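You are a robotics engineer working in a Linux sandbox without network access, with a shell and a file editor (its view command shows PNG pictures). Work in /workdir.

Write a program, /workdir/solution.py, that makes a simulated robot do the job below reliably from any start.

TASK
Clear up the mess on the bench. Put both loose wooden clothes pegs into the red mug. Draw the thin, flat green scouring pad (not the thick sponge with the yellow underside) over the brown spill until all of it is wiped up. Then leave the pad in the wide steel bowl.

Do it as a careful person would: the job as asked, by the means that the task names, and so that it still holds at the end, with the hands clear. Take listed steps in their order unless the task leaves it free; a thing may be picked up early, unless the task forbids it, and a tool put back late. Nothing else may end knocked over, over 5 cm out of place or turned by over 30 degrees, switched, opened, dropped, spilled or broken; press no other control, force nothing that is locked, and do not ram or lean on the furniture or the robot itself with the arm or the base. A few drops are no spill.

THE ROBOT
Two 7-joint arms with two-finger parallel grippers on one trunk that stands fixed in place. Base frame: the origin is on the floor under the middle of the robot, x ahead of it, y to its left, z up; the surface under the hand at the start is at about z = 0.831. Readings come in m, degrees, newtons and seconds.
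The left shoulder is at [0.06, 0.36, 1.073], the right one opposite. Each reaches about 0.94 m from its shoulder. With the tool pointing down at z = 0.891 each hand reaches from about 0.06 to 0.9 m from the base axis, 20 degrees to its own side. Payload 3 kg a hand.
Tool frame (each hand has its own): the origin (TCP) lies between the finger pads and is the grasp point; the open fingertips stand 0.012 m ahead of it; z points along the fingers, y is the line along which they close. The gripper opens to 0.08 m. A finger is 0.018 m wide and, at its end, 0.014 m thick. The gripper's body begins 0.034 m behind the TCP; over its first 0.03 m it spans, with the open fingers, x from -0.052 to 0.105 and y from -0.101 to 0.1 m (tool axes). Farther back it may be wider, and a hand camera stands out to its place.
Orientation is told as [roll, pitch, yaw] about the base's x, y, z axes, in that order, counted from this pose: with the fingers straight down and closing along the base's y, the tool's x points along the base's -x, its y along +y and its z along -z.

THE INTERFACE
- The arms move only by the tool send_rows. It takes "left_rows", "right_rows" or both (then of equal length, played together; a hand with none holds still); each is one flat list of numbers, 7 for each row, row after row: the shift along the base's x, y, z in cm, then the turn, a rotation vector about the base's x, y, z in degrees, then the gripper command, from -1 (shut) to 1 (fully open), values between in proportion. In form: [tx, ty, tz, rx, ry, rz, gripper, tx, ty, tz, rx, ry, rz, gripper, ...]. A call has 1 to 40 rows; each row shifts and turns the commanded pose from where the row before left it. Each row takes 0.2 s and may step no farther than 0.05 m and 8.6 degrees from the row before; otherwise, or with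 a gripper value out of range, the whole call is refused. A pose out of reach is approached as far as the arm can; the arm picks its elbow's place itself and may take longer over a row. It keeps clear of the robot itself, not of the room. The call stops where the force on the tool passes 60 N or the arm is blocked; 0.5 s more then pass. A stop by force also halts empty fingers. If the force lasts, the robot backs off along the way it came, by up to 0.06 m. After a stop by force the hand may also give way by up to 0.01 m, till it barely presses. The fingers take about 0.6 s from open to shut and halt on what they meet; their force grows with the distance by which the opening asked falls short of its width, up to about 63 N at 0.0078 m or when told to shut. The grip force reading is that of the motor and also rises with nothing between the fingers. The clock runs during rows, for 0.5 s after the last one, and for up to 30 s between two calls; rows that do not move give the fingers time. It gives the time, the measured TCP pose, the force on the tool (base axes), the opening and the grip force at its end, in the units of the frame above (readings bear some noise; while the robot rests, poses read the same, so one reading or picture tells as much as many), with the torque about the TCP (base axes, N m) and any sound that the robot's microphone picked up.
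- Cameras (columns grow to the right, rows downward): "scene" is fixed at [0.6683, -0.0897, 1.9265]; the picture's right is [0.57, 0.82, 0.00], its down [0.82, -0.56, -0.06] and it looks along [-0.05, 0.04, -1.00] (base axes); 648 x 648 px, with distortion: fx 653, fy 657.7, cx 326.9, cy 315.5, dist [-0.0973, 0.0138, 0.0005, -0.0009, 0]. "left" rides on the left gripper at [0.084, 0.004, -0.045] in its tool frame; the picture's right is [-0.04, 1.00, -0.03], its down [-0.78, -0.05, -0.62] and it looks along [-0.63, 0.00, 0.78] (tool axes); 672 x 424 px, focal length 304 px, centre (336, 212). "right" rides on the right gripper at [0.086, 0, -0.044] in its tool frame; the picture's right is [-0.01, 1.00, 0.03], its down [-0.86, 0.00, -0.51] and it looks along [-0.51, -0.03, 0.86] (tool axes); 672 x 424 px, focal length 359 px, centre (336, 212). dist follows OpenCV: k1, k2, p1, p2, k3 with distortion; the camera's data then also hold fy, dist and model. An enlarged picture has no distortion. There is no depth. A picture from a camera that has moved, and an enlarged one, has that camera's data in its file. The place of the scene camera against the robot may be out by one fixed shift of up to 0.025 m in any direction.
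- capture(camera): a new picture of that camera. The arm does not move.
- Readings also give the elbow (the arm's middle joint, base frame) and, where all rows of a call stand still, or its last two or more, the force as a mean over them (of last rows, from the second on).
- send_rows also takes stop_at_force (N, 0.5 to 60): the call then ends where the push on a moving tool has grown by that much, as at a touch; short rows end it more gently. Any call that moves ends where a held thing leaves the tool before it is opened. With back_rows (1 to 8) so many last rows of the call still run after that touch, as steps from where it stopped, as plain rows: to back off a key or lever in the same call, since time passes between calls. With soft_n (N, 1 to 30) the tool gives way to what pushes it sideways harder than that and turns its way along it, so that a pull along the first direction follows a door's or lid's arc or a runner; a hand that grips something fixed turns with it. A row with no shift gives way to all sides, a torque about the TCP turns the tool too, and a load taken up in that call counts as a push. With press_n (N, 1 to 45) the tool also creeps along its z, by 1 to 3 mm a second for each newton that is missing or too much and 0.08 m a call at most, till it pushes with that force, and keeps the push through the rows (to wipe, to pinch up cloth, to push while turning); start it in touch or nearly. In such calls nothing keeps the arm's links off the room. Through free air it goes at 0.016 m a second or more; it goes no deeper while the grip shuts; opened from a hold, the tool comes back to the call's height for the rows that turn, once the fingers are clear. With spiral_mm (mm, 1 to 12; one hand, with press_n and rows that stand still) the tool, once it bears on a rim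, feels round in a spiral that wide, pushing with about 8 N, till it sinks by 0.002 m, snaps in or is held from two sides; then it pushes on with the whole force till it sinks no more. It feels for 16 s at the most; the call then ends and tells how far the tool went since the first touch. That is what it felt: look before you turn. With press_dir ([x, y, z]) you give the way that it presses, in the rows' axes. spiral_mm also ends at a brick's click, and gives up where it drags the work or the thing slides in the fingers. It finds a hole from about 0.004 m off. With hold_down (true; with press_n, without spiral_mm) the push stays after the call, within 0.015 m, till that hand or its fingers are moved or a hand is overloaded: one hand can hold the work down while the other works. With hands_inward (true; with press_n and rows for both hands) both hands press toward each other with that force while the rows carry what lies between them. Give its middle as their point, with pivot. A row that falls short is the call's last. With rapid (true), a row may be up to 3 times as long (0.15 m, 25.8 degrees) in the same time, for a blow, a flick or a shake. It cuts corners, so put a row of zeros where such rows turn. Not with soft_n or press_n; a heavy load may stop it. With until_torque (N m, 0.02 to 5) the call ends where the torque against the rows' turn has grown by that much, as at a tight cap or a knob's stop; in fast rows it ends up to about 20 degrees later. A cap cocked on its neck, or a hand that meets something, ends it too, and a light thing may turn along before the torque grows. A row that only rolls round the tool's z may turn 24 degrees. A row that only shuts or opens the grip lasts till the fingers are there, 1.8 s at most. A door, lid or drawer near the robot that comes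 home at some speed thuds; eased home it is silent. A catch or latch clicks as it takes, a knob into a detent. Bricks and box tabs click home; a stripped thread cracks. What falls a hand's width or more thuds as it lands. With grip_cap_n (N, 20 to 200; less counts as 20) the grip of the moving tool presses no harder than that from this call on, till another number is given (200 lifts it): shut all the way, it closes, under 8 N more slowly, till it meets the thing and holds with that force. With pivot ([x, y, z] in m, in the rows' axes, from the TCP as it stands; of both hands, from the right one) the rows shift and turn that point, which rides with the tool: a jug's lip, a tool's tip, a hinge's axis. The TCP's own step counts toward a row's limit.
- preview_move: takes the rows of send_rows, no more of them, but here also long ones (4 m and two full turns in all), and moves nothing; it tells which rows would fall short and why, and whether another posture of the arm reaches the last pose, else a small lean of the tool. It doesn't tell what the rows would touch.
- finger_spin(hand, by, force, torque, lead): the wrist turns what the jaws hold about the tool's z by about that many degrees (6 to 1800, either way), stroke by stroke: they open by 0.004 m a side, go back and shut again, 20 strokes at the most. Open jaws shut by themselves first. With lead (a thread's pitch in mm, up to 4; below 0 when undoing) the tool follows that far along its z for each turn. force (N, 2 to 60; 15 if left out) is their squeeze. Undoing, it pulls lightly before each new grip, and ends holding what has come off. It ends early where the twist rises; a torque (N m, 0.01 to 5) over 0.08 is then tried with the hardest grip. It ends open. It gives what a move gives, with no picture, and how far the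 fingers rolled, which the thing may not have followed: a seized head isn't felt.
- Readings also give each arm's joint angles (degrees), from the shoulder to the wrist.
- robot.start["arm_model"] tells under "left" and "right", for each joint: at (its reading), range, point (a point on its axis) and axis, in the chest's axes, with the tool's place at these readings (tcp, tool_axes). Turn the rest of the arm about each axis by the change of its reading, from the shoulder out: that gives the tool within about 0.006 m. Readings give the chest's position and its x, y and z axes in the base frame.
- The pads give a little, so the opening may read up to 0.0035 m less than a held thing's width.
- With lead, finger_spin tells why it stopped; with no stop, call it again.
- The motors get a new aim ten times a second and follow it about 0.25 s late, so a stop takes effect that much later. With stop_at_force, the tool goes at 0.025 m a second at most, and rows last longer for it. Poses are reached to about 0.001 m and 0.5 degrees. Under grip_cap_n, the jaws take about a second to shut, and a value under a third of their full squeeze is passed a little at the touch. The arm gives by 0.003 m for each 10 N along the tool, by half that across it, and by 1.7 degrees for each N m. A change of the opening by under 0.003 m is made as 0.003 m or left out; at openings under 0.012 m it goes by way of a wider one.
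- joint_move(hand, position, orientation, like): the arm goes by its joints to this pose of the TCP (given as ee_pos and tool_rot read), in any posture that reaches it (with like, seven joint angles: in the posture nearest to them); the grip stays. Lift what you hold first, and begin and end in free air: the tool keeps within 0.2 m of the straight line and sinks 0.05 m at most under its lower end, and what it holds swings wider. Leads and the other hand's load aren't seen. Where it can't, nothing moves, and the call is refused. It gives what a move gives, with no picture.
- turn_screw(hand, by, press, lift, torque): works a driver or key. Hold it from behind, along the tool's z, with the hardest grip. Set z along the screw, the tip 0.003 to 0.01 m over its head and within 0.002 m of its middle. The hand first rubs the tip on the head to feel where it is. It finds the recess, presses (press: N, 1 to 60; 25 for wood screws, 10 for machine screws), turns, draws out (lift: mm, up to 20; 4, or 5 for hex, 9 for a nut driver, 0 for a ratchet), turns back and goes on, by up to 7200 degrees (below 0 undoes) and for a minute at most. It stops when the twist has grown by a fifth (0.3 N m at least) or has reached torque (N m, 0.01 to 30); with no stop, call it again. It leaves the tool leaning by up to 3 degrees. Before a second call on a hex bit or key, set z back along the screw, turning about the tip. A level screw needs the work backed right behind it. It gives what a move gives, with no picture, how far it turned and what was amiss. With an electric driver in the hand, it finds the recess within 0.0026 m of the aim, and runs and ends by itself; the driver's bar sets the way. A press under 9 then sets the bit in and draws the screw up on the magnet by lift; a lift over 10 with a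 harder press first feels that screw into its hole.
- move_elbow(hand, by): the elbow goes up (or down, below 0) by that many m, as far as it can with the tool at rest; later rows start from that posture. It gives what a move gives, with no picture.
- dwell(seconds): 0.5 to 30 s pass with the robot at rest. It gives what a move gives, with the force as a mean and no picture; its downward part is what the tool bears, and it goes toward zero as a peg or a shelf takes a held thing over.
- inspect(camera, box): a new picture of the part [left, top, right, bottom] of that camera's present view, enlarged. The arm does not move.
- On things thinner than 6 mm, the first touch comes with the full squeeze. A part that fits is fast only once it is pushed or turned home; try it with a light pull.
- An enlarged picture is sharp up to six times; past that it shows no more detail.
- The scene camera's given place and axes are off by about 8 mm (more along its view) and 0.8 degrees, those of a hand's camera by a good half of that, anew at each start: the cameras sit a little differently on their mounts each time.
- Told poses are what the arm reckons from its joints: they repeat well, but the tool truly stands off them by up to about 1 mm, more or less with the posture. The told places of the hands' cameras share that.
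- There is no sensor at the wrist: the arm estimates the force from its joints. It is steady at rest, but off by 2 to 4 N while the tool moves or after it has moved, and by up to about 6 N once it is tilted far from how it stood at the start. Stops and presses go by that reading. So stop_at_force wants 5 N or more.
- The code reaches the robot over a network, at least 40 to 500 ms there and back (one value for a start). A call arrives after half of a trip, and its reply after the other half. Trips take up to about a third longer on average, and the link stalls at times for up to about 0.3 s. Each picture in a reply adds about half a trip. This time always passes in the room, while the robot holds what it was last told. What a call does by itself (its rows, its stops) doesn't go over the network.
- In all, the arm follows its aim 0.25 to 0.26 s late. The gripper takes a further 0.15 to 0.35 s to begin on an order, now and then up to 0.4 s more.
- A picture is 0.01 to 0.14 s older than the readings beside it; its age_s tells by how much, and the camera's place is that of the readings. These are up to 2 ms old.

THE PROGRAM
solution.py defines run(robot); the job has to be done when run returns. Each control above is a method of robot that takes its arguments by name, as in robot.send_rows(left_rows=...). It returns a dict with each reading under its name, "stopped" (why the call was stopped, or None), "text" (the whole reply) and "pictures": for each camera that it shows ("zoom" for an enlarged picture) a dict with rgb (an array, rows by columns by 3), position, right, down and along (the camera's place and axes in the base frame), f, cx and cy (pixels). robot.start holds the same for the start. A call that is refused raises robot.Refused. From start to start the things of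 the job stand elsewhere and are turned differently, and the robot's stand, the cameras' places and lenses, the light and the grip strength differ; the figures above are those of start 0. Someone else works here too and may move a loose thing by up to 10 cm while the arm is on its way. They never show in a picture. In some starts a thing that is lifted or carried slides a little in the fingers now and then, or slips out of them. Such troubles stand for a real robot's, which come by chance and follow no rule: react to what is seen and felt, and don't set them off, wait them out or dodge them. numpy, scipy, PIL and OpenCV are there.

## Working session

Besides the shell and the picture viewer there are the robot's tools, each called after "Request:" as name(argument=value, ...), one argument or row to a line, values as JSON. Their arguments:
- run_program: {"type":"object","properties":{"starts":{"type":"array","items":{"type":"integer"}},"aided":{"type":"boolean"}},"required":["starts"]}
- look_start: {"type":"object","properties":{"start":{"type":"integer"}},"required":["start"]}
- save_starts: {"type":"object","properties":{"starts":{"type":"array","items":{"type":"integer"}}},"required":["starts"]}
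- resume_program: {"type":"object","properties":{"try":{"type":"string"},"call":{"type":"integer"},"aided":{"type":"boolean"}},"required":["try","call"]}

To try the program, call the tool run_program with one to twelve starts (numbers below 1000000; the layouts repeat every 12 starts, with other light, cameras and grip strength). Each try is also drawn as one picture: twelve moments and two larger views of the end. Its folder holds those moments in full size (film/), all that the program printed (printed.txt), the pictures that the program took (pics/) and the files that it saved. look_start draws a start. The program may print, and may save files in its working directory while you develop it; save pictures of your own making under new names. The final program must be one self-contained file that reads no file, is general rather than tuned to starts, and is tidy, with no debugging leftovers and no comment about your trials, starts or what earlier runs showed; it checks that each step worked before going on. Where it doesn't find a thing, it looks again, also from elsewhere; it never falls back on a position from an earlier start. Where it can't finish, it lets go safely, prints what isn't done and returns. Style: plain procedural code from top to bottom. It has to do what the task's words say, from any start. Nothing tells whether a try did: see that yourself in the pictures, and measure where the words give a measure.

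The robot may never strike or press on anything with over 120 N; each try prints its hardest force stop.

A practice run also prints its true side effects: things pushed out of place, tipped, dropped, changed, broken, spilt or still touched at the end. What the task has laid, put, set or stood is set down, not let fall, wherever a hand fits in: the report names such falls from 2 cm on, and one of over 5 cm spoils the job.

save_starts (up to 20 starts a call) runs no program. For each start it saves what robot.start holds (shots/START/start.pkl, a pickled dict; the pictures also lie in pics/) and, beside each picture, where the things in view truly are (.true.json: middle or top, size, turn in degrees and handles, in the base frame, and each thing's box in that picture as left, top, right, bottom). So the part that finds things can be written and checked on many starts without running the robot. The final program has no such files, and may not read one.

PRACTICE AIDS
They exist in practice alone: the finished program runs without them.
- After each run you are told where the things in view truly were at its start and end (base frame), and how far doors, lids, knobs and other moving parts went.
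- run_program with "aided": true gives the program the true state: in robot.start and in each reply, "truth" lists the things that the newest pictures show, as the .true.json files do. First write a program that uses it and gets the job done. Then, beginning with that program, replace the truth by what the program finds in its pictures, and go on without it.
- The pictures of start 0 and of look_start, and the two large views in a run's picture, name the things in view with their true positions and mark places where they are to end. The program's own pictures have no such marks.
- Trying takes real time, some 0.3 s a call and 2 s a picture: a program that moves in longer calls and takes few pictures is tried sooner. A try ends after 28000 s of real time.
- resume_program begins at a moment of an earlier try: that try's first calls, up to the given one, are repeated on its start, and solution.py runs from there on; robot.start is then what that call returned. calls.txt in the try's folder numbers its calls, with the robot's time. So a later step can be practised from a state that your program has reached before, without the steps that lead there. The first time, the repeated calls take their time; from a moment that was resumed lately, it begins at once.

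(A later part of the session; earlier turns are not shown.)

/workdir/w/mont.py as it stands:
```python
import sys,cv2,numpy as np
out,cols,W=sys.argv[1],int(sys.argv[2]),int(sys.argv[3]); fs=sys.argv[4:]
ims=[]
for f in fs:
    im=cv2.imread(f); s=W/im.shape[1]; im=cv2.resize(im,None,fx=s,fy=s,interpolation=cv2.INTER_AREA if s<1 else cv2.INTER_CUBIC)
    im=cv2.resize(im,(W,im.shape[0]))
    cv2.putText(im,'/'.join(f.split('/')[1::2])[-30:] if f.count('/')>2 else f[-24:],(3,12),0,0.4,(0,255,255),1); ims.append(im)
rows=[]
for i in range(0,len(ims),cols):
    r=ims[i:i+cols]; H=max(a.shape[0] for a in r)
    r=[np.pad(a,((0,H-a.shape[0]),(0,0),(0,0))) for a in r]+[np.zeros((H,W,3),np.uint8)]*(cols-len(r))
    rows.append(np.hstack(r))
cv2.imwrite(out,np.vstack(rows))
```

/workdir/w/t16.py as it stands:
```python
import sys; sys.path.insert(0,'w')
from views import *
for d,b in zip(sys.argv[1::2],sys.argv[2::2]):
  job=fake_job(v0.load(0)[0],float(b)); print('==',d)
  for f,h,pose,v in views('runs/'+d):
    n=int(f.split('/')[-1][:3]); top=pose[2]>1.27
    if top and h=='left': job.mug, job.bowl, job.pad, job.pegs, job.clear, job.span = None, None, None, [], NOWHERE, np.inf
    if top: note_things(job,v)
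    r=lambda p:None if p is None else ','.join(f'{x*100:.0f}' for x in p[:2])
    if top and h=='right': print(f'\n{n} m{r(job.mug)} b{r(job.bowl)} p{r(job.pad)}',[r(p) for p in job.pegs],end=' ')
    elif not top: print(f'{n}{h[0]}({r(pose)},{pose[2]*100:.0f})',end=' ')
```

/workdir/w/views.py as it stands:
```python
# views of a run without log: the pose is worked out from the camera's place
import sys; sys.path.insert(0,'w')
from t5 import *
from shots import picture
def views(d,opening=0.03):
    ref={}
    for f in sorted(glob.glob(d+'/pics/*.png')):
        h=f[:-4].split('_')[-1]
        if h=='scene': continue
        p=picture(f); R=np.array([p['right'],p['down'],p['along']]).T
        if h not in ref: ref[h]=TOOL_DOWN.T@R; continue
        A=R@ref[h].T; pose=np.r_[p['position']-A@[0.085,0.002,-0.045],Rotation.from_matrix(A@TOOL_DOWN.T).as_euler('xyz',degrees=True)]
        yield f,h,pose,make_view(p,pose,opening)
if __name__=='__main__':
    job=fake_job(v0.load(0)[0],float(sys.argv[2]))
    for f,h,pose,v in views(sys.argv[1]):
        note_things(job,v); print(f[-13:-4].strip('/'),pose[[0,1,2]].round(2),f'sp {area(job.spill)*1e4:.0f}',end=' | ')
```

Request:
run_program(
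  starts=[240000,240001,240002,240003,240004,240005,240006,240007,240008,240009,240010,240011],
)

```text
start 240000: the program ran to its end; ended at 330 s after 131 calls; force stops 0; side effects: none; picture: runs/042_start240000/film.png
truly, at the start (base frame, m): clothes peg middle [0.747, 0.051, 0.836], turned -52.0 degrees; bath mug middle [0.623, 0.251, 0.89], turned -62.0 degrees; clothes peg middle [0.523, -0.107, 0.836], turned 70.0 degrees; scouring pad middle [0.678, -0.107, 0.836]; steel bowl middle [0.723, -0.365, 0.877], turned -180.0 degrees
truly, at the end (base frame, m): clothes peg middle [0.617, 0.236, 0.839], turned -107.0 degrees; bath mug middle [0.622, 0.251, 0.89], turned -62.0 degrees; clothes peg middle [0.637, 0.227, 0.84], turned 70.0 degrees; scouring pad middle [0.718, -0.361, 0.875]; steel bowl middle [0.723, -0.365, 0.877], turned -180.0 degrees
truly, parts that move: peg jaw turns from 0 (shut) to 14 (open) degrees: -0 at the start, -0 to -0 on the way, -0 at the end; peg jaw turns from 0 (shut) to 14 (open) degrees: -0 at the start, -0 to -0 on the way, -0 at the end; right bench cupboard door turns from 0 (shut) to 108 (open) degrees: 0 at the start, 0 to 0 on the way, 0 at the end; peg jaw turns from 0 (shut) to 14 (open) degrees: -0 at the start, -0 to -0 on the way, -0 at the end; peg jaw turns from 0 (shut) to 14 (open) degrees: -0 at the start, -0 to -0 on the way, -0 at the end; peg jaw turns from 0 (shut) to 14 (open) degrees: -0 at the start, -0 to -0 on the way, -0 at the end; peg jaw turns from 0 (shut) to 14 (open) degrees: -0 at the start, -0 to -0 on the way, -0 at the end; peg jaw turns from 0 (shut) to 14 (open) degrees: -0 at the start, -0 to -0 on the way, -0 at the end
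Done.

start 240001: the program ran to its end; ended at 246 s after 111 calls; force stops 0; side effects: none; picture: runs/042_start240001/film.png
truly, at the start (base frame, m): clothes peg middle [0.626, 0.069, 0.834], turned -157.0 degrees; bath mug middle [0.544, 0.215, 0.887], turned 64.0 degrees; clothes peg middle [0.532, -0.121, 0.834], turned -154.0 degrees; scouring pad middle [0.678, -0.025, 0.833]; steel bowl middle [0.701, -0.348, 0.875], turned 178.0 degrees; peg jaw middle [0.624, 0.062, 0.833], turned to -0.0 degrees (shut 0.0, open 14.0); soap box lid middle [0.658, 0.387, 0.842], turned 160.0 degrees; bar of soap middle [0.834, 0.231, 0.845], turned 176.0 degrees; bar of soap middle [0.836, 0.18, 0.845], turned -179.0 degrees
truly, at the end (base frame, m): clothes peg middle [0.545, 0.247, 0.838], turned -149.0 degrees; bath mug middle [0.544, 0.215, 0.887], turned 64.0 degrees; clothes peg middle [0.556, 0.226, 0.838], turned -152.0 degrees; scouring pad middle [0.702, -0.348, 0.872]; steel bowl middle [0.701, -0.348, 0.875], turned 178.0 degrees
truly, parts that move: peg jaw turns from 0 (shut) to 14 (open) degrees: -0 at the start, -0 to -0 on the way, -0 at the end; peg jaw turns from 0 (shut) to 14 (open) degrees: -0 at the start, -0 to -0 on the way, -0 at the end; peg jaw turns from 0 (shut) to 14 (open) degrees: -0 at the start, -0 to -0 on the way, -0 at the end; top bench chest drawer slides from 0 (shut) to 535 (open) mm: -0 at the start, -0 to -0 on the way, -0 at the end; right bench cupboard door turns from 0 (shut) to 108 (open) degrees: 0 at the start, 0 to 0 on the way, 0 at the end; peg jaw turns from 0 (shut) to 14 (open) degrees: -0 at the start, -0 to -0 on the way, -0 at the end; peg jaw turns from 0 (shut) to 14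 (open) degrees: -0 at the start, -0 to -0 on the way, -0 at the end; peg jaw turns from 0 (shut) to 14 (open) degrees: -0 at the start, -0 to -0 on the way, -0 at the end
Done.

start 240002: the program ran to its end; ended at 251 s after 120 calls; force stops 0; side effects: none; picture: runs/042_start240002/film.png
truly, at the start (base frame, m): clothes peg middle [0.692, 0.088, 0.832], turned -1.0 degrees; bath mug middle [0.589, 0.301, 0.885], turned -95.0 degrees; clothes peg middle [0.535, -0.055, 0.832], turned 107.0 degrees; scouring pad middle [0.683, -0.071, 0.831]; steel bowl middle [0.753, -0.29, 0.873], turned -175.0 degrees; peg jaw middle [0.697, 0.093, 0.831], turned to -0.0 degrees (shut 0.0, open 14.0); bar of soap middle [0.822, 0.25, 0.843], turned -172.0 degrees; bar of soap middle [0.814, 0.301, 0.843], turned -177.0 degrees; soap saucer middle [0.818, 0.276, 0.833], turned -175.0 degrees; peg jaw middle [0.528, -0.052, 0.831], turned to -0.0 degrees (shut 0.0, open 14.0)
truly, at the end (base frame, m): clothes peg middle [0.585, 0.285, 0.836], turned 9.0 degrees; bath mug middle [0.589, 0.301, 0.885], turned -95.0 degrees; clothes peg middle [0.592, 0.274, 0.844], turned 105.0 degrees; scouring pad middle [0.759, -0.292, 0.87]; steel bowl middle [0.753, -0.29, 0.873], turned -175.0 degrees
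truly, parts that move: peg jaw turns from 0 (shut) to 14 (open) degrees: -0 at the start, -0 to -0 on the way, -0 at the end; peg jaw turns from 0 (shut) to 14 (open) degrees: -0 at the start, -0 to -0 on the way, -0 at the end; peg jaw turns from 0 (shut) to 14 (open) degrees: -0 at the start, -0 to -0 on the way, -0 at the end; right bench cupboard door turns from 0 (shut) to 108 (open) degrees: 0 at the start, 0 to 0 on the way, 0 at the end; top bench chest drawer slides from 0 (shut) to 535 (open) mm: -0 at the start, -0 to -0 on the way, -0 at the end; peg jaw turns from 0 (shut) to 14 (open) degrees: -0 at the start, -0 to -0 on the way, -0 at the end; peg jaw turns from 0 (shut) to 14 (open) degrees: -0 at the start, -0 to -0 on the way, -0 at the end; peg jaw turns from 0 (shut) to 14 (open) degrees: -0 at the start, -0 to -0 on the way, -0 at the end
Done.

start 240003: the program ran to its end; ended at 348 s after 132 calls; force stops 0; side effects: none; picture: runs/042_start240003/film.png
truly, at the start (base frame, m): clothes peg middle [0.803, -0.113, 0.837], turned -24.0 degrees; bath mug middle [0.657, 0.23, 0.89], turned -154.0 degrees; clothes peg middle [0.599, 0.105, 0.837], turned -9.0 degrees; scouring pad middle [0.625, -0.089, 0.836]; steel bowl middle [0.711, -0.325, 0.878], turned 177.0 degrees; peg jaw middle [0.605, 0.11, 0.836], turned to -0.0 degrees (shut 0.0, open 14.0); soap box middle [0.578, -0.548, 0.843], turned -93.0 degrees; bench lamp switch rocker middle [0.863, -0.649, 1.099], turned to 7.0 degrees (shut -7.0, open 7.0); sponge middle [0.804, -0.521, 0.848]
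truly, at the end (base frame, m): clothes peg middle [0.639, 0.224, 0.841], turned -50.0 degrees; bath mug middle [0.657, 0.23, 0.89], turned -154.0 degrees; clothes peg middle [0.64, 0.228, 0.854], turned 42.0 degrees; scouring pad middle [0.714, -0.323, 0.875]; steel bowl middle [0.711, -0.325, 0.878], turned 177.0 degrees
truly, parts that move: peg jaw turns from 0 (shut) to 14 (open) degrees: -0 at the start, -0 to -0 on the way, -0 at the end; bench lamp switch rocker turns from -7 (shut) to 7 (open) degrees: 7 at the start, 7 to 7 on the way, 7 at the end; peg jaw turns from 0 (shut) to 14 (open) degrees: -0 at the start, -0 to -0 on the way, -0 at the end; peg jaw turns from 0 (shut) to 14 (open) degrees: -0 at the start, -0 to -0 on the way, -0 at the end; top bench chest drawer slides from 0 (shut) to 535 (open) mm: 0 at the start, 0 to 0 on the way, 0 at the end; peg jaw turns from 0 (shut) to 14 (open) degrees: -0 at the start, -0 to -0 on the way, -0 at the end; peg jaw turns from 0 (shut) to 14 (open) degrees: -0 at the start, -0 to -0 on the way, -0 at the end; peg jaw turns from 0 (shut) to 14 (open) degrees: -0 at the start, -0 to -0 on the way, -0 at the end
Done.

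start 240004: the program ran to its end; ended at 361 s after 138 calls; force stops 0; side effects: none; picture: runs/042_start240004/film.png
truly, at the start (base frame, m): clothes peg middle [0.925, 0.097, 0.843], turned -33.0 degrees; bath mug middle [0.644, 0.322, 0.896], turned 123.0 degrees; clothes peg middle [0.558, 0.167, 0.843], turned 65.0 degrees; scouring pad middle [0.625, -0.049, 0.842]; steel bowl middle [0.702, -0.286, 0.884], turned 175.0 degrees; peg jaw middle [0.555, 0.173, 0.842], turned to -0.0 degrees (shut 0.0, open 14.0)
truly, at the end (base frame, m): clothes peg middle [0.972, 0.02, 0.843], turned -6.0 degrees; bath mug middle [0.644, 0.322, 0.896], turned 123.0 degrees; clothes peg middle [0.637, 0.333, 0.847], turned 60.0 degrees; scouring pad middle [0.705, -0.28, 0.881]; steel bowl middle [0.702, -0.286, 0.884], turned 175.0 degrees
truly, parts that move: peg jaw turns from 0 (shut) to 14 (open) degrees: -0 at the start, -0 to -0 on the way, -0 at the end; peg jaw turns from 0 (shut) to 14 (open) degrees: -0 at the start, -0 to -0 on the way, -0 at the end; peg jaw turns from 0 (shut) to 14 (open) degrees: -0 at the start, -0 to -0 on the way, -0 at the end; right bench cupboard door turns from 0 (shut) to 108 (open) degrees: 0 at the start, 0 to 0 on the way, 0 at the end; peg jaw turns from 0 (shut) to 14 (open) degrees: -0 at the start, -0 to -0 on the way, -0 at the end; peg jaw turns from 0 (shut) to 14 (open) degrees: -0 at the start, -0 to -0 on the way, -0 at the end; peg jaw turns from 0 (shut) to 14 (open) degrees: -0 at the start, -0 to -0 on the way, -0 at the end; peg jaw turns from 0 (shut) to 14 (open) degrees: -0 at the start, -0 to -0 on the way, -0 at the end
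Not done: the pegs are not both in the mug

start 240005: the program ran to its end; ended at 268 s after 109 calls; force stops 0; side effects: none; picture: runs/042_start240005/film.png
truly, at the start (base frame, m): clothes peg middle [0.768, 0.051, 0.832], turned -6.0 degrees; bath mug middle [0.643, 0.265, 0.886], turned -68.0 degrees; clothes peg middle [0.822, -0.103, 0.832], turned -90.0 degrees; scouring pad middle [0.676, -0.007, 0.831]; steel bowl middle [0.792, -0.312, 0.873], turned -178.0 degrees; soap box lid middle [0.649, 0.455, 0.841], turned -178.0 degrees; bar of soap middle [0.885, 0.275, 0.844], turned 180.0 degrees
truly, at the end (base frame, m): clothes peg middle [0.648, 0.247, 0.836], turned -9.0 degrees; bath mug middle [0.643, 0.265, 0.886], turned -68.0 degrees; clothes peg middle [0.64, 0.232, 0.843], turned -43.0 degrees; scouring pad middle [0.792, -0.324, 0.871]; steel bowl middle [0.792, -0.312, 0.873], turned -178.0 degrees
truly, parts that move: peg jaw turns from 0 (shut) to 14 (open) degrees: -0 at the start, -0 to -0 on the way, -0 at the end; peg jaw turns from 0 (shut) to 14 (open) degrees: -0 at the start, -0 to -0 on the way, -0 at the end; top bench chest drawer slides from 0 (shut) to 535 (open) mm: -0 at the start, -0 to -0 on the way, -0 at the end; second bench chest drawer slides from 0 (shut) to 535 (open) mm: 0 at the start, 0 to 0 on the way, 0 at the end; right bench cupboard door turns from 0 (shut) to 108 (open) degrees: 0 at the start, 0 to 0 on the way, 0 at the end; peg jaw turns from 0 (shut) to 14 (open) degrees: -0 at the start, -0 to -0 on the way, -0 at the end; peg jaw turns from 0 (shut) to 14 (open) degrees: -0 at the start, -0 to -0 on the way, -0 at the end; peg jaw turns from 0 (shut) to 14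 (open) degrees: -0 at the start, -0 to -0 on the way, -0 at the end
Done.

start 240006: the program ran to its end; ended at 290 s after 113 calls; force stops 0; side effects: none; picture: runs/042_start240006/film.png
truly, at the start (base frame, m): clothes peg middle [0.747, 0.011, 0.834], turned 82.0 degrees; bath mug middle [0.538, 0.234, 0.888], turned 24.0 degrees; clothes peg middle [0.556, 0.106, 0.834], turned 167.0 degrees; scouring pad middle [0.609, -0.02, 0.833]; steel bowl middle [0.716, -0.278, 0.875], turned -178.0 degrees; soap box middle [0.604, -0.512, 0.84], turned -88.0 degrees
truly, at the end (base frame, m): clothes peg middle [0.561, 0.238, 0.838], turned 81.0 degrees; bath mug middle [0.538, 0.234, 0.888], turned 24.0 degrees; clothes peg middle [0.552, 0.246, 0.847], turned 121.0 degrees; scouring pad middle [0.715, -0.271, 0.873]; steel bowl middle [0.716, -0.278, 0.875], turned -178.0 degrees
truly, parts that move: peg jaw turns from 0 (shut) to 14 (open) degrees: -0 at the start, -0 to -0 on the way, -0 at the end; peg jaw turns from 0 (shut) to 14 (open) degrees: -0 at the start, -0 to -0 on the way, -0 at the end; top bench chest drawer slides from 0 (shut) to 535 (open) mm: -0 at the start, -0 to -0 on the way, -0 at the end; peg jaw turns from 0 (shut) to 14 (open) degrees: -0 at the start, -0 to -0 on the way, -0 at the end; peg jaw turns from 0 (shut) to 14 (open) degrees: -0 at the start, -0 to -0 on the way, -0 at the end; peg jaw turns from 0 (shut) to 14 (open) degrees: -0 at the start, -0 to -0 on the way, -0 at the end; peg jaw turns from 0 (shut) to 14 (open) degrees: -0 at the start, -0 to -0 on the way, -0 at the end; peg jaw turns from 0 (shut) to 14 (open) degrees: -0 at the start, -0 to -0 on the way, -0 at the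 end
Done.

start 240007: the program ran to its end; ended at 259 s after 114 calls; force stops 0; side effects: none; picture: runs/042_start240007/film.png
truly, at the start (base frame, m): clothes peg middle [0.532, -0.044, 0.849], turned 99.0 degrees; bath mug middle [0.672, 0.217, 0.902], turned 103.0 degrees; clothes peg middle [0.567, 0.063, 0.849], turned -45.0 degrees; scouring pad middle [0.653, -0.073, 0.848]; steel bowl middle [0.701, -0.304, 0.89], turned 177.0 degrees; soap box lid middle [0.615, 0.471, 0.857], turned 177.0 degrees; peg jaw middle [0.575, 0.063, 0.848], turned to -0.0 degrees (shut 0.0, open 14.0); bar of soap middle [0.837, 0.275, 0.86], turned 175.0 degrees
truly, at the end (base frame, m): clothes peg middle [0.684, 0.245, 0.858], turned 112.0 degrees; bath mug middle [0.672, 0.217, 0.902], turned 103.0 degrees; clothes peg middle [0.666, 0.24, 0.853], turned -52.0 degrees; scouring pad middle [0.699, -0.302, 0.887]; steel bowl middle [0.701, -0.304, 0.89], turned 177.0 degrees
truly, parts that move: peg jaw turns from 0 (shut) to 14 (open) degrees: -0 at the start, -0 to -0 on the way, -0 at the end; peg jaw turns from 0 (shut) to 14 (open) degrees: -0 at the start, -0 to -0 on the way, -0 at the end; peg jaw turns from 0 (shut) to 14 (open) degrees: -0 at the start, -0 to -0 on the way, -0 at the end; top bench chest drawer slides from 0 (shut) to 535 (open) mm: -0 at the start, -0 to -0 on the way, -0 at the end; second bench chest drawer slides from 0 (shut) to 535 (open) mm: 0 at the start, 0 to 0 on the way, 0 at the end; right bench cupboard door turns from 0 (shut) to 108 (open) degrees: 0 at the start, 0 to 0 on the way, 0 at the end; peg jaw turns from 0 (shut) to 14 (open) degrees: -0 at the start, -0 to -0 on the way,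 -0 at the end; peg jaw turns from 0 (shut) to 14 (open) degrees: -0 at the start, -0 to -0 on the way, -0 at the end
Done.

start 240008: the program ran to its end; ended at 273 s after 125 calls; force stops 0; side effects: none; picture: runs/042_start240008/film.png
truly, at the start (base frame, m): clothes peg middle [0.67, 0.106, 0.845], turned -37.0 degrees; bath mug middle [0.646, 0.267, 0.899], turned 99.0 degrees; clothes peg middle [0.51, 0.105, 0.845], turned 75.0 degrees; scouring pad middle [0.687, -0.077, 0.845]; steel bowl middle [0.716, -0.3, 0.886], turned -179.0 degrees; peg jaw middle [0.506, 0.111, 0.845], turned to -0.0 degrees (shut 0.0, open 14.0)
truly, at the end (base frame, m): clothes peg middle [0.649, 0.304, 0.852], turned -26.0 degrees; bath mug middle [0.646, 0.267, 0.899], turned 99.0 degrees; scouring pad middle [0.719, -0.301, 0.884]; steel bowl middle [0.716, -0.3, 0.886], turned -179.0 degrees
truly, parts that move: peg jaw turns from 0 (shut) to 14 (open) degrees: -0 at the start, -0 to -0 on the way, -0 at the end; peg jaw turns from 0 (shut) to 14 (open) degrees: -0 at the start, -0 to -0 on the way, -0 at the end; peg jaw turns from 0 (shut) to 14 (open) degrees: -0 at the start, -0 to -0 on the way, -0 at the end; top bench chest drawer slides from 0 (shut) to 535 (open) mm: -0 at the start, -0 to -0 on the way, -0 at the end; right bench cupboard door turns from 0 (shut) to 108 (open) degrees: 0 at the start, 0 to 0 on the way, 0 at the end; peg jaw turns from 0 (shut) to 14 (open) degrees: -0 at the start, -0 to -0 on the way, -0 at the end; peg jaw turns from 0 (shut) to 14 (open) degrees: -0 at the start, -0 to -0 on the way, -0 at the end; peg jaw turns from 0 (shut) to 14 (open) degrees: -0 at the start, -0 to -0 on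 the way, -0 at the end
Done.

start 240009: the program ran to its end; ended at 322 s after 135 calls; force stops 0; side effects: none; picture: runs/042_start240009/film.png
truly, at the start (base frame, m): clothes peg middle [0.765, -0.018, 0.85], turned -128.0 degrees; bath mug middle [0.61, 0.154, 0.903], turned -72.0 degrees; clothes peg middle [0.828, 0.113, 0.85], turned 45.0 degrees; scouring pad middle [0.601, -0.017, 0.849]; steel bowl middle [0.701, -0.287, 0.891], turned 175.0 degrees; soap box lid middle [0.649, 0.491, 0.858], turned 175.0 degrees; peg jaw middle [0.828, 0.12, 0.849], turned to -0.0 degrees (shut 0.0, open 14.0); bar of soap middle [0.861, 0.234, 0.861], turned 178.0 degrees; bar of soap middle [0.862, 0.286, 0.861], turned 173.0 degrees; soap saucer middle [0.861, 0.26, 0.851], turned 175.0 degrees
truly, at the end (base frame, m): clothes peg middle [0.609, 0.136, 0.854], turned -128.0 degrees; bath mug middle [0.611, 0.154, 0.903], turned -72.0 degrees; scouring pad middle [0.696, -0.283, 0.888]; steel bowl middle [0.701, -0.287, 0.891], turned 175.0 degrees
truly, parts that move: peg jaw turns from 0 (shut) to 14 (open) degrees: -0 at the start, -0 to -0 on the way, -0 at the end; peg jaw turns from 0 (shut) to 14 (open) degrees: -0 at the start, -0 to -0 on the way, -0 at the end; top bench chest drawer slides from 0 (shut) to 535 (open) mm: -0 at the start, -0 to -0 on the way, -0 at the end; peg jaw turns from 0 (shut) to 14 (open) degrees: -0 at the start, -0 to -0 on the way, -0 at the end; second bench chest drawer slides from 0 (shut) to 535 (open) mm: 0 at the start, 0 to 0 on the way, 0 at the end; peg jaw turns from 0 (shut) to 14 (open) degrees: -0 at the start, -0 to -0 on the way, -0 at the end; peg jaw turns from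 0 (shut) to 14 (open) degrees: -0 at the start, -0 to -0 on the way, -0 at the end; peg jaw turns from 0 (shut) to 14 (open) degrees: -0 at the start, -0 to -0 on the way, -0 at the end
Done.

start 240010: the program ran to its end; ended at 196 s after 95 calls; force stops 0; side effects: none; picture: runs/042_start240010/film.png
truly, at the start (base frame, m): clothes peg middle [0.639, 0.167, 0.836], turned -133.0 degrees; bath mug middle [0.6, 0.289, 0.889], turned -37.0 degrees; clothes peg middle [0.745, 0.143, 0.836], turned 84.0 degrees; scouring pad middle [0.642, -0.054, 0.835]; steel bowl middle [0.72, -0.288, 0.877], turned -178.0 degrees; peg jaw middle [0.64, 0.16, 0.835], turned to -0.0 degrees (shut 0.0, open 14.0); peg jaw middle [0.74, 0.148, 0.835], turned to -0.0 degrees (shut 0.0, open 14.0); bar of soap middle [0.81, 0.249, 0.847], turned -175.0 degrees; bar of soap middle [0.804, 0.301, 0.847], turned -180.0 degrees
truly, at the end (base frame, m): clothes peg middle [0.632, 0.269, 0.84], turned -111.0 degrees; bath mug middle [0.6, 0.289, 0.889], turned -36.0 degrees; clothes peg middle [0.601, 0.278, 0.84], turned 86.0 degrees; scouring pad middle [0.729, -0.282, 0.874]; steel bowl middle [0.72, -0.288, 0.877], turned -178.0 degrees
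truly, parts that move: peg jaw turns from 0 (shut) to 14 (open) degrees: -0 at the start, -0 to -0 on the way, -0 at the end; peg jaw turns from 0 (shut) to 14 (open) degrees: -0 at the start, -0 to -0 on the way, -0 at the end; top bench chest drawer slides from 0 (shut) to 535 (open) mm: 0 at the start, 0 to 0 on the way, 0 at the end; peg jaw turns from 0 (shut) to 14 (open) degrees: -0 at the start, -0 to -0 on the way, -0 at the end; peg jaw turns from 0 (shut) to 14 (open) degrees: -0 at the start, -0 to -0 on the way, -0 at the end; peg jaw turns from 0 (shut) to 14 (open) degrees: -0 at the start, -0 to -0 on the way, -0 at the end; peg jaw turns from 0 (shut) to 14 (open) degrees: -0 at the start, -0 to -0 on the way, -0 at the end; peg jaw turns from 0 (shut) to 14 (open) degrees: -0 at the start, -0 to -0 on the way, -0 at the end
Done.

start 240011: the program ran to its end; ended at 480 s after 183 calls; force stops 0; side effects: none; picture: runs/042_start240011/film.png
truly, at the start (base frame, m): clothes peg middle [0.497, 0.19, 0.847], turned -161.0 degrees; bath mug middle [0.636, 0.254, 0.9], turned -175.0 degrees; clothes peg middle [0.524, 0.266, 0.847], turned -144.0 degrees; scouring pad middle [0.616, -0.031, 0.846]; steel bowl middle [0.727, -0.265, 0.888], turned -177.0 degrees; peg jaw middle [0.523, 0.259, 0.846], turned to -0.0 degrees (shut 0.0, open 14.0); soap box lid middle [0.612, 0.483, 0.855], turned -121.0 degrees; soap box middle [0.62, -0.501, 0.853], turned -87.0 degrees
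truly, at the end (base frame, m): clothes peg middle [0.612, 0.248, 0.851], turned -162.0 degrees; bath mug middle [0.63, 0.262, 0.9], turned -173.0 degrees; clothes peg middle [0.606, 0.266, 0.851], turned -173.0 degrees; scouring pad middle [0.724, -0.277, 0.885]; steel bowl middle [0.727, -0.265, 0.888], turned -177.0 degrees
truly, parts that move: peg jaw turns from 0 (shut) to 14 (open) degrees: -0 at the start, -0 to -0 on the way, -0 at the end; peg jaw turns from 0 (shut) to 14 (open) degrees: -0 at the start, -0 to -0 on the way, -0 at the end; peg jaw turns from 0 (shut) to 14 (open) degrees: -0 at the start, -0 to -0 on the way, -0 at the end; right bench cupboard door turns from 0 (shut) to 108 (open) degrees: 0 at the start, 0 to 0 on the way, 0 at the end; top bench chest drawer slides from 0 (shut) to 535 (open) mm: -0 at the start, -0 to -0 on the way, -0 at the end; peg jaw turns from 0 (shut) to 14 (open) degrees: -0 at the start, -0 to -0 on the way, -0 at the end; peg jaw turns from 0 (shut) to 14 (open) degrees: -0 at the start, -0 to -0 on the way, -0 at the end; peg jaw turns from 0 (shut) to 14 (open) degrees: -0 at the start, -0 to -0 on the way, -0 at the end
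Done.
```

```bash
cd /workdir && python w/t16.py 042_start240004 0.838 042_start240008 0.841 042_start240009 0.845
```

```text
== 042_start240004

4 m63,34 b70,-29 p63,-5 ['56,16', '93,9'] 
14 m63,34 b70,-29 p63,-5 ['56,16', '93,9'] 18r(54,13,102) 
33 m63,34 b70,-29 p63,-5 ['66,11', '93,9'] 36l(64,7,102) 45l(63,33,107) 51l(63,34,93) 56l(64,34,107) 
60 m63,34 b70,-29 p63,-5 ['93,9'] 63l(84,10,103) 
78 m63,34 b70,-29 p63,-5 ['96,1'] 81l(80,7,106) 
84 m63,34 b70,-29 p63,-5 ['95,0'] 87l(55,8,124) 91r(56,-8,124) 95l(76,26,119) 99r(76,-26,119) 102l(54,48,124) 106r(54,-48,124) 109l(36,14,118) 113r(36,-14,118) 117l(80,7,106) 
120 m63,34 b70,-29 p63,-5 ['95,1'] 123l(78,3,106) 
126 m63,34 b70,-29 p63,-5 ['95,1'] 128l(78,3,106) 
132 m63,34 b70,-29 p63,-5 ['95,1'] 134l(62,-5,102) 140l(62,-3,86) 146l(78,3,106) 
149 m63,34 b70,-29 p63,2 [] 152r(61,-2,102) 157r(63,3,86) 163r(68,-35,110) 171r(68,-33,110) == 042_start240008

4 m63,29 b71,-31 p68,-7 ['50,11', '66,11'] 
14 m63,29 b71,-31 p68,-8 ['50,11', '66,11'] 17l(63,13,102) 26l(62,30,107) 32l(64,29,93) 37l(64,29,107) 
41 m63,29 b71,-31 p68,-8 ['50,11'] 45r(49,7,102) 
61 m63,29 b70,-30 p68,-7 ['62,11'] 64l(61,7,102) 73l(63,10,102) 75l(60,19,117) 77l(64,29,107) 
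81 m63,29 b70,-30 p68,-7 ['61,5'] 83l(60,8,102) 92l(63,30,107) 98l(64,30,93) 103l(64,29,107) 
106 m63,29 b70,-30 p68,-7 [] 
108 m63,29 b70,-30 p68,-7 [] 111l(75,4,106) 
114 m63,29 b70,-30 p68,-7 [] 117l(64,-3,102) 123l(69,-5,86) 129l(76,4,106) 
132 m63,29 b70,-30 p58,1 [] 135r(55,-3,103) 140r(58,-1,87) 146r(67,-36,110) 154r(68,-36,110) == 042_start240009

4 m62,13 b69,-29 p60,-2 ['82,13', '77,-2'] 
15 m61,13 b69,-29 p60,-2 ['82,13', '77,-2'] 18r(73,-6,103) 29r(60,11,108) 35r(61,13,94) 40r(62,13,108) 
45 m62,13 b69,-29 p60,-2 ['82,13'] 48l(78,8,103) 
60 m62,13 b69,-29 p60,-2 ['84,6'] 63l(77,5,103) 72l(61,12,108) 78l(60,13,94) 83l(62,13,108) 
86 m62,13 b69,-29 p60,-2 [] 
88 m61,13 b69,-29 p60,-2 [] 91l(77,4,107) 
95 m61,13 b69,-29 p60,-2 [] 98l(58,-5,103) 105l(60,-2,87) 
110 m62,13 b69,-29 p67,-6 [] 113l(66,-5,103) 119l(65,-6,87) 125l(78,4,106) 
129 m62,13 b69,-29 p70,-3 [] 131r(63,-10,103) 137r(69,-4,87) 143l(78,4,107) 
146 m62,13 b69,-29 p69,-4 [] 148r(69,-9,103) 154r(69,-4,87) 160r(70,-36,111) 168r(71,-35,111) 
```

```bash
cd /workdir && d=runs/042_start240004; python w/mont.py w/m.png 2 672 $d/pics/063_left.png $d/pics/081_left.png $d/pics/095_left.png $d/pics/128_left.png; sed -n 42,62p $d/calls.txt | tr '\n' ';'
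```

```text
42 104.5 s send_rows;43 104.7 s capture;44 108.0 s send_rows;45 108.2 s capture;46 108.9 s capture;47 118.2 s send_rows;48 118.4 s capture;49 123.7 s send_rows;50 124.8 s send_rows;51 130.3 s send_rows;52 132.9 s send_rows;53 136.0 s send_rows;54 144.7 s send_rows;55 145.6 s send_rows;56 147.1 s send_rows;57 153.8 s send_rows;58 154.0 s capture;59 154.8 s capture;60 162.2 s send_rows;61 162.4 s capture;62 169.8 s send_rows;
```

View /workdir/w/m.png

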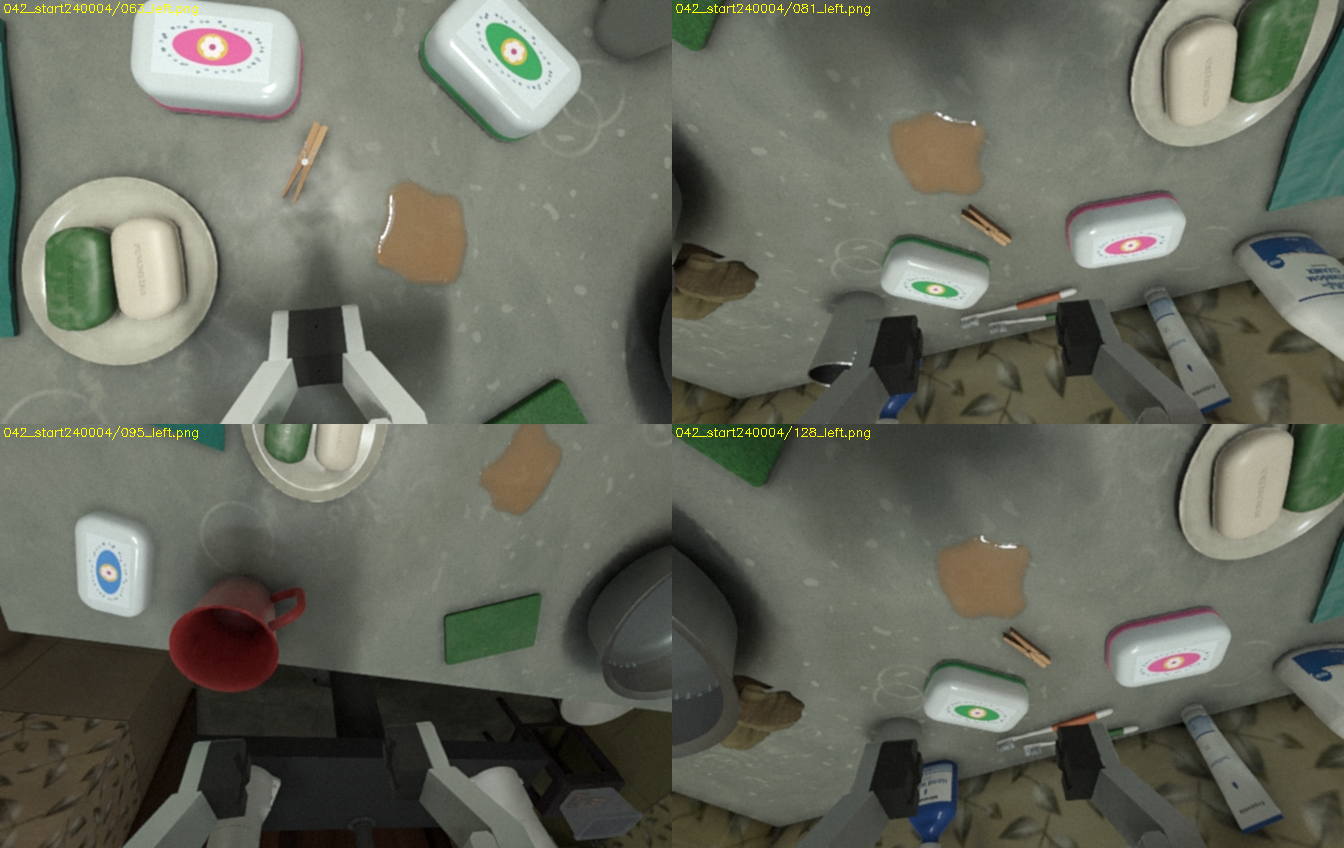

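```bash
cd /workdir && cat > solution.py <<'EOF'
def show(tag, r):
    print(tag, [r[k] for k in ("left_ee_pos","left_tool_rot","left_width","left_joint angles","stopped") if k in r])
    for t in r.get("truth", []) or []:
        if t["name"] == "clothes peg": print("   ", t)
def run(robot):
    show("start", robot.start)
    show("cap", robot.capture(camera="left"))
EOF
```

```text
(no output)
```

Request:
resume_program(
  try="042_start240004",
  call=52,
  aided=true,
)

```text
start 240004: the program ran to its end; ended at 133 s after 1 calls; force stops 0; side effects: scourer was laid on the spill, not wiped over it; picture: runs/043_start240004/film.png
truly, at the start (base frame, m): clothes peg middle [0.925, 0.097, 0.843], turned -33.0 degrees; bath mug middle [0.644, 0.322, 0.896], turned 123.0 degrees; clothes peg middle [0.558, 0.167, 0.843], turned 65.0 degrees; scouring pad middle [0.625, -0.049, 0.842]; steel bowl middle [0.702, -0.286, 0.884], turned 175.0 degrees; peg jaw middle [0.555, 0.173, 0.842], turned to -0.0 degrees (shut 0.0, open 14.0)
truly, at the end (base frame, m): clothes peg middle [0.947, 0.007, 0.843], turned 18.0 degrees; bath mug middle [0.644, 0.322, 0.896], turned 123.0 degrees; clothes peg middle [0.637, 0.333, 0.847], turned 60.0 degrees; scouring pad middle [0.625, -0.049, 0.842]; steel bowl middle [0.702, -0.286, 0.884], turned 175.0 degrees; peg jaw middle [0.95, 0.014, 0.842], turned to -0.0 degrees (shut 0.0, open 14.0); soap box middle [1.016, 0.152, 0.849], turned -103.0 degrees; soap box lid middle [1.016, 0.152, 0.864], turned -103.0 degrees; bar of soap middle [0.86, 0.235, 0.854], turned 178.0 degrees; soap saucer middle [0.86, 0.26, 0.844], turned 175.0 degrees; bar of soap middle [0.86, 0.286, 0.854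], turned 173.0 degrees; soap box middle [0.983, -0.078, 0.849], turned -142.0 degrees; soap box lid middle [0.983, -0.078, 0.864], turned -142.0 degrees; toothbrush middle [1.126, -0.024, 0.846], turned -92.0 degrees; toothbrush middle [1.181, 0.005, 0.846], turned -103.0 degrees; toothpaste tube middle [1.204, 0.181, 0.92], turned -48.0 degrees
truly, parts that move: peg jaw turns from 0 (shut) to 14 (open) degrees: -0 at the start, -0 to -0 on the way, -0 at the end; peg jaw turns from 0 (shut) to 14 (open) degrees: -0 at the start, -0 to -0 on the way, -0 at the end; peg jaw turns from 0 (shut) to 14 (open) degrees: -0 at the start, -0 to -0 on the way, -0 at the end; right bench cupboard door turns from 0 (shut) to 108 (open) degrees: 0 at the start, 0 to 0 on the way, 0 at the end; peg jaw turns from 0 (shut) to 14 (open) degrees: -0 at the start, -0 to -0 on the way, -0 at the end; peg jaw turns from 0 (shut) to 14 (open) degrees: -0 at the start, -0 to -0 on the way, -0 at the end; peg jaw turns from 0 (shut) to 14 (open) degrees: -0 at the start, -0 to -0 on the way, -0 at the end; peg jaw turns from 0 (shut) to 14 (open) degrees: -0 at the start, -0 to -0 on the way, -0 at the end
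start [[0.9104, 0.1087, 0.8528], [0.0, 36.9, -167.4], 0.0795, [15.3, 74.1, 6.7, 41.9, -40.1, 36.7, -125.2], "stopped in row 9 (left hand): the force on the tool changed by as much as was asked; the commanded pose now lies on the row's line, as far along as the tool got"]
    {'name': 'clothes peg', 'centre': [0.947, 0.007, 0.843], 'size': [0.072, 0.009, 0.01], 'yaw': 18.0, 'tilt': 2, 'foot_top_z': [0.837, 0.848]}
    {'name': 'clothes peg', 'centre': [0.637, 0.333, 0.847], 'size': [0.072, 0.009, 0.01], 'yaw': 60.0, 'tilt': 2, 'foot_top_z': [0.841, 0.852]}
cap [None]
    {'name': 'clothes peg', 'centre': [0.947, 0.007, 0.843], 'size': [0.072, 0.009, 0.01], 'yaw': 18.0, 'tilt': 2, 'foot_top_z': [0.837, 0.848]}
    {'name': 'clothes peg', 'centre': [0.637, 0.333, 0.847], 'size': [0.072, 0.009, 0.01], 'yaw': 60.0, 'tilt': 2, 'foot_top_z': [0.841, 0.852]}
```

```bash
cd /workdir && cp w/final_v7.py solution.py; python w/mont.py w/m.png 1 672 runs/043_start240004/pics/*left.png
```

```text
(no output)
```

View /workdir/w/m.png

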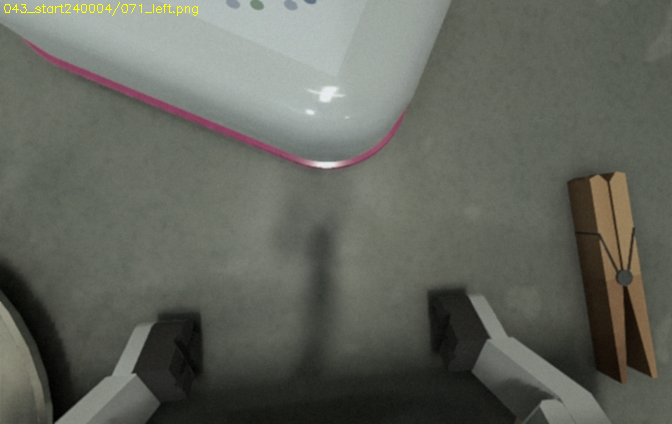

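```bash
cd /workdir && python w/mont.py w/m.png 4 380 runs/042_*/film/11_*.png; python w/mont.py w/m1.png 2 560 runs/042_start240008/pics/103_left.png runs/042_start240009/pics/083_left.png
```

```text
(no output)
```

View /workdir/w/m.png

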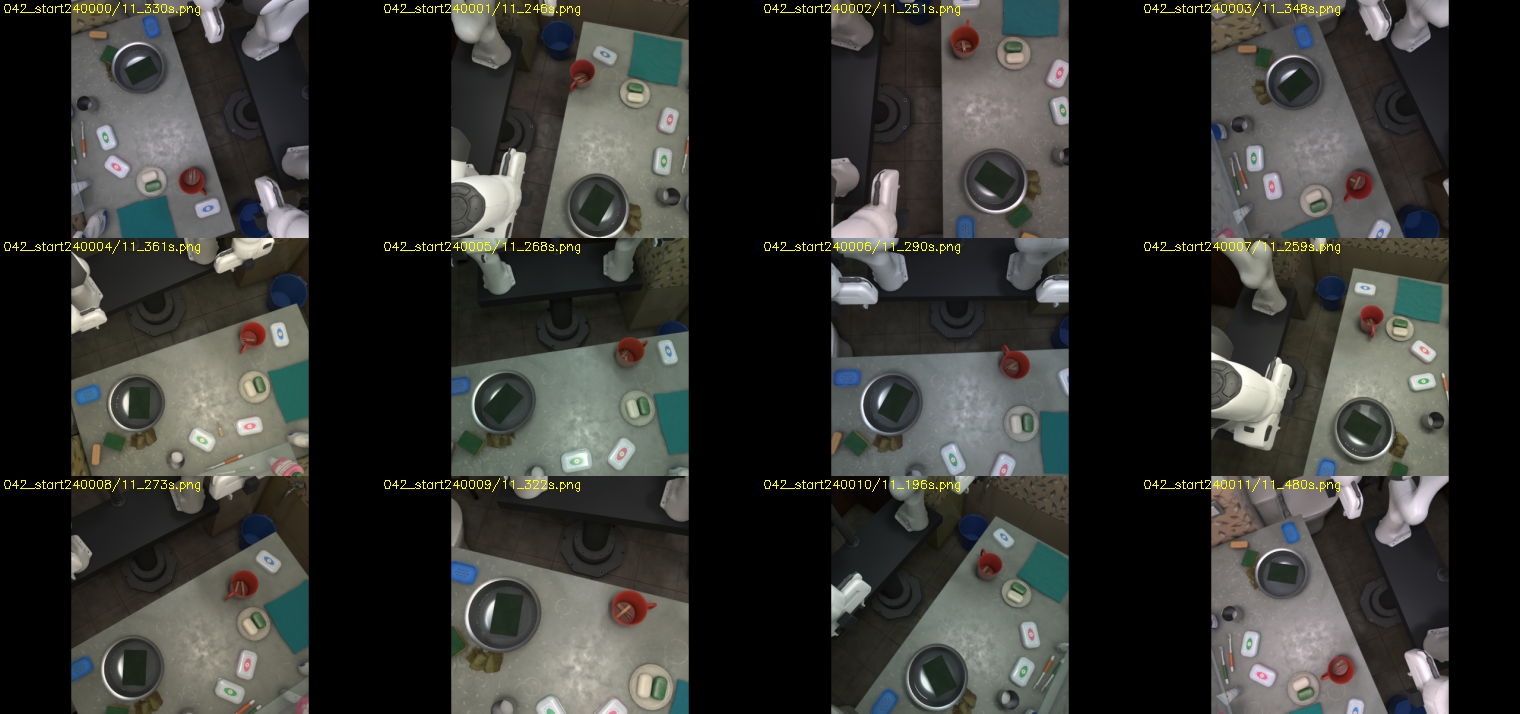

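View /workdir/w/m1.png

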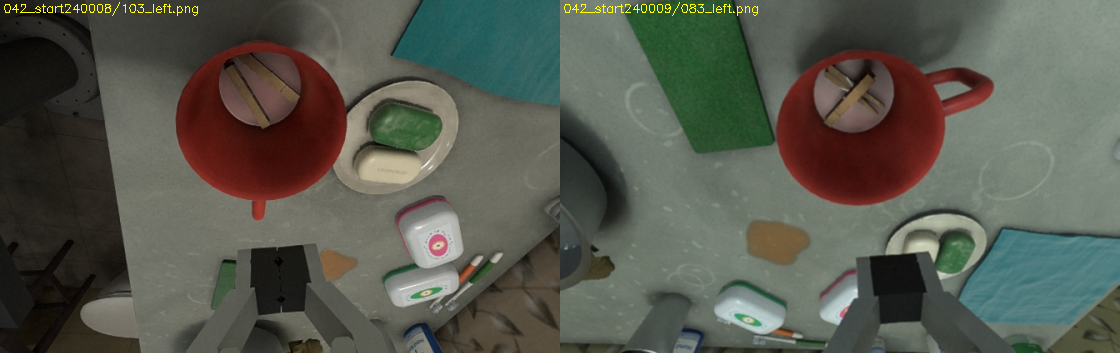

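```bash
cd /workdir && for a in "0 0.832" "1 0.829" "2 0.827" "3 0.832" "5 0.827" "6 0.829" "7 0.844" "10 0.831" "11 0.842"; do set -- $a; python w/t16.py 042_start$((240000+$1)) $2 > /tmp/s$1.txt & done; wait; for i in 0 1 2 3 5 6 7 10 11; do cat /tmp/s$i.txt | sed "s/ b[0-9]*,-[0-9]*//; s/'//g" | tr '\n' '|'; echo; done
```

```text
== 042_start240000||4 m63,23 p68,-10 [75,4, 52,-10] |15 m63,23 p68,-10 [75,5, 52,-10] 18l(72,7,102) |30 m63,23 p68,-10 [52,-10, 71,14] 33r(51,-14,102) |49 m63,23 p68,-10 [62,6, 71,14] 52l(61,2,102) 61l(63,22,107) 67l(64,22,93) 71l(64,23,106) |75 m63,23 p68,-10 [71,14] 78r(71,5,101) |90 m63,23 p68,-10 [71,5] 93l(71,9,102) 101l(62,24,106) 107l(63,24,93) 112l(63,23,106) |115 m63,23 p68,-10 [] |117 m63,23 p68,-10 [] 120r(77,-9,106) |123 m63,23 p68,-10 [] 125r(58,-10,101) 131r(67,-11,85) 137r(77,-9,105) |140 m63,23 p60,-5 [] 143r(62,-9,102) 148r(61,-6,86) 154r(74,-42,109) 162r(74,-43,109) 
== 042_start240001||4 m55,24 p68,-2 [63,7, 53,-12] |15 m55,24 p68,-2 [63,7, 53,-12] 18r(59,6,101) 29r(54,23,106) 35r(55,24,92) 40r(55,24,106) |45 m55,24 p68,-2 [53,-12] 48r(49,-14,101) |62 m55,24 p68,-2 [57,-12] 64r(53,-13,101) 75r(54,23,106) 81r(55,24,92) 86r(55,24,106) |91 m55,24 p68,-2 [] |93 m55,24 p68,-2 [] 95r(77,-7,105) |99 m55,24 p68,-2 [] 101r(60,-5,101) 108r(67,-2,85) 114r(76,-7,104) |117 m55,24 p64,-2 [] 120r(60,-0,101) 126r(64,-2,85) 131r(64,-32,109) 140r(65,-32,108) 
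== 042_start240002||4 m58,28 p69,-7 [69,9, 54,-6] |15 m58,28 p69,-7 [69,9, 54,-6] 17l(65,10,100) |30 m58,28 p69,-7 [71,16, 54,-6] 33l(67,15,101) 42l(57,28,105) 48l(58,28,91) 53l(59,28,105) |56 m58,28 p69,-7 [54,-6] 60l(54,-4,101) |75 m58,28 p69,-7 [59,6] 77l(59,10,101) 86l(58,29,105) 92l(59,28,92) 97l(59,28,105) |100 m58,28 p69,-7 [] |102 m58,28 p69,-7 [] 105l(78,6,104) |108 m58,28 p69,-7 [] 111l(65,-1,100) 117l(67,-6,85) 123l(78,5,104) |126 m58,28 p62,3 [] 129r(61,-2,101) 135r(63,2,85) 141r(73,-36,108) 149r(73,-34,108) 
== 042_start240003||4 m63,22 p62,-9 [60,11, 80,-11] |15 m63,22 p62,-9 [60,11, 80,-11] 18r(76,-10,102) |33 m63,22 p62,-9 [60,11, 72,4] 36l(69,7,101) 46l(62,23,106) 53l(64,22,92) 58l(64,22,106) |61 m63,22 p62,-9 [60,11] 65r(53,6,102) |80 m63,22 p62,-9 [64,5] 82l(61,2,101) |94 m63,22 p62,-9 [65,11] 96l(64,4,101) 105l(63,21,106) 110l(63,21,92) 115l(64,23,106) |118 m63,22 p62,-9 [] |121 m63,22 p62,-9 [] 123r(78,-5,106) |126 m63,22 p62,-9 [] 129r(61,-8,102) 134r(61,-8,86) 141r(78,-6,105) |144 m63,22 p61,-2 [] 146r(62,-6,102) 152r(62,-3,86) 157r(73,-39,109) 165r(73,-38,109) 
== 042_start240005||4 m64,25 p67,-1 [76,5, 83,-10] |17 m64,25 p67,-1 [77,5, 83,-10] 20l(72,6,101) 29l(63,25,106) 35l(64,25,92) 40l(64,25,106) |43 m64,25 p68,0 [83,-10] 47r(77,-2,101) |60 m64,25 p66,0 [71,-10] 62l(69,-6,101) 72l(64,26,106) 78l(64,26,92) 82l(65,25,106) |86 m64,25 p66,0 [] |88 m64,25 p66,0 [] 90r(79,-5,105) |94 m64,25 p66,0 [] 97r(62,3,101) 103r(66,4,85) 110r(79,-5,104) |114 m64,25 p69,-2 [] 116r(66,-6,101) 122r(69,-3,85) 128r(75,-36,108) 136r(75,-36,108) 
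== 042_start240006||4 m55,24 p60,-2 [55,10, 74,0] |15 m55,24 p60,-2 [55,10, 74,0] 18r(74,-4,101) 29r(55,22,106) 35r(56,23,92) 40r(56,23,106) |45 m55,24 p60,-2 [55,10] 48r(60,5,101) |65 m55,24 p60,-2 [64,11] 68r(68,7,101) 78r(57,23,106) 84r(57,24,92) 88r(56,24,106) |93 m55,24 p60,-2 [] |96 m55,24 p60,-2 [] 98l(76,5,105) |102 m55,24 p60,-2 [] 104l(54,-1,101) 110l(59,-1,85) 117l(75,6,105) |120 m55,24 p68,3 [] 122r(66,-2,101) 128r(68,2,85) 134r(68,-35,109) 143r(70,-34,109) 
== 042_start240007||4 m66,24 p66,-7 [56,6, 53,-4] |17 m66,24 p66,-7 [56,6, 53,-4] 20l(53,9,103) 30l(64,24,107) 36l(66,24,94) 41l(66,23,107) |45 m66,24 p66,-7 [53,-4] 48l(52,-0,103) |65 m66,24 p66,-7 [58,6] 67l(57,10,103) 77l(65,25,107) 83l(66,24,94) 87l(66,24,107) |91 m66,24 p66,-7 [] |93 m66,24 p66,-7 [] 95r(76,-4,107) |99 m66,24 p65,-7 [] 101l(59,-5,103) 105r(64,-6,103) 111r(63,-6,87) 117r(77,-4,106) |121 m66,24 p60,-1 [] 123r(59,-5,103) 129r(60,-2,87) 135r(68,-37,110) 143r(68,-36,110) 
== 042_start240010||4 m61,28 p64,-5 [64,17, 74,15] |14 m61,28 p64,-5 [64,17, 74,15] 17l(74,11,101) 26l(61,27,106) 32l(62,27,92) 36l(62,28,106) |40 m61,28 p64,-5 [64,17] 43l(61,10,101) 52l(61,27,106) 58l(61,26,92) 63l(62,27,106) |67 m61,28 p64,-5 [] |69 m61,28 p64,-5 [] 72l(75,6,105) |75 m61,28 p64,-5 [] 78l(57,-3,101) 84l(64,-5,85) 90l(75,5,105) |94 m61,28 p59,3 [] 96r(57,-1,102) 102r(58,1,86) 109r(68,-35,109) 117r(70,-34,109) 
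== 042_start240011||4 m61,25 p63,-3 [50,18, 52,26, 78,26] |15 m61,25 p63,-3 [50,18, 52,26, 78,26] 19r(44,11,102) 23l(42,16,102) |38 m61,25 p63,-4 [52,26, 58,4, 78,26] 41l(54,2,102) 51l(60,24,107) 58l(61,24,93) 62l(62,24,107) |66 m61,25 p63,-4 [52,26, 78,26] 69l(77,24,102) 72l(59,21,108) |75 m61,25 p63,-4 [52,26, 78,26] 78l(56,7,124) 81r(56,-9,124) 85l(76,27,119) 89r(77,-25,119) 93l(54,47,124) 96r(54,-49,124) 100l(36,13,118) 103r(36,-15,118) 107l(60,30,108) |119 m67,25 p63,-4 [52,26] 121l(49,23,102) |132 m67,25 p63,-4 [58,22] 134l(52,19,102) 142l(66,24,107) 148l(67,24,93) 152l(69,25,107) |155 m67,25 p63,-4 [] |158 m67,25 p63,-4 [] 160l(68,21,108) |171 m60,26 p63,-4 [] |173 m60,26 p63,-4 [] 175l(76,6,106) |179 m60,26 p63,-4 [] 181l(57,-3,102) 187l(61,-4,86) 192l(76,6,106) |196 m60,26 p60,1 [] |198 m60,26 p60,1 [] 200r(59,-3,102) 205r(62,2,86) 211r(71,-33,110) 219r(71,-32,110) |222 m60,26 pNone [] 
```

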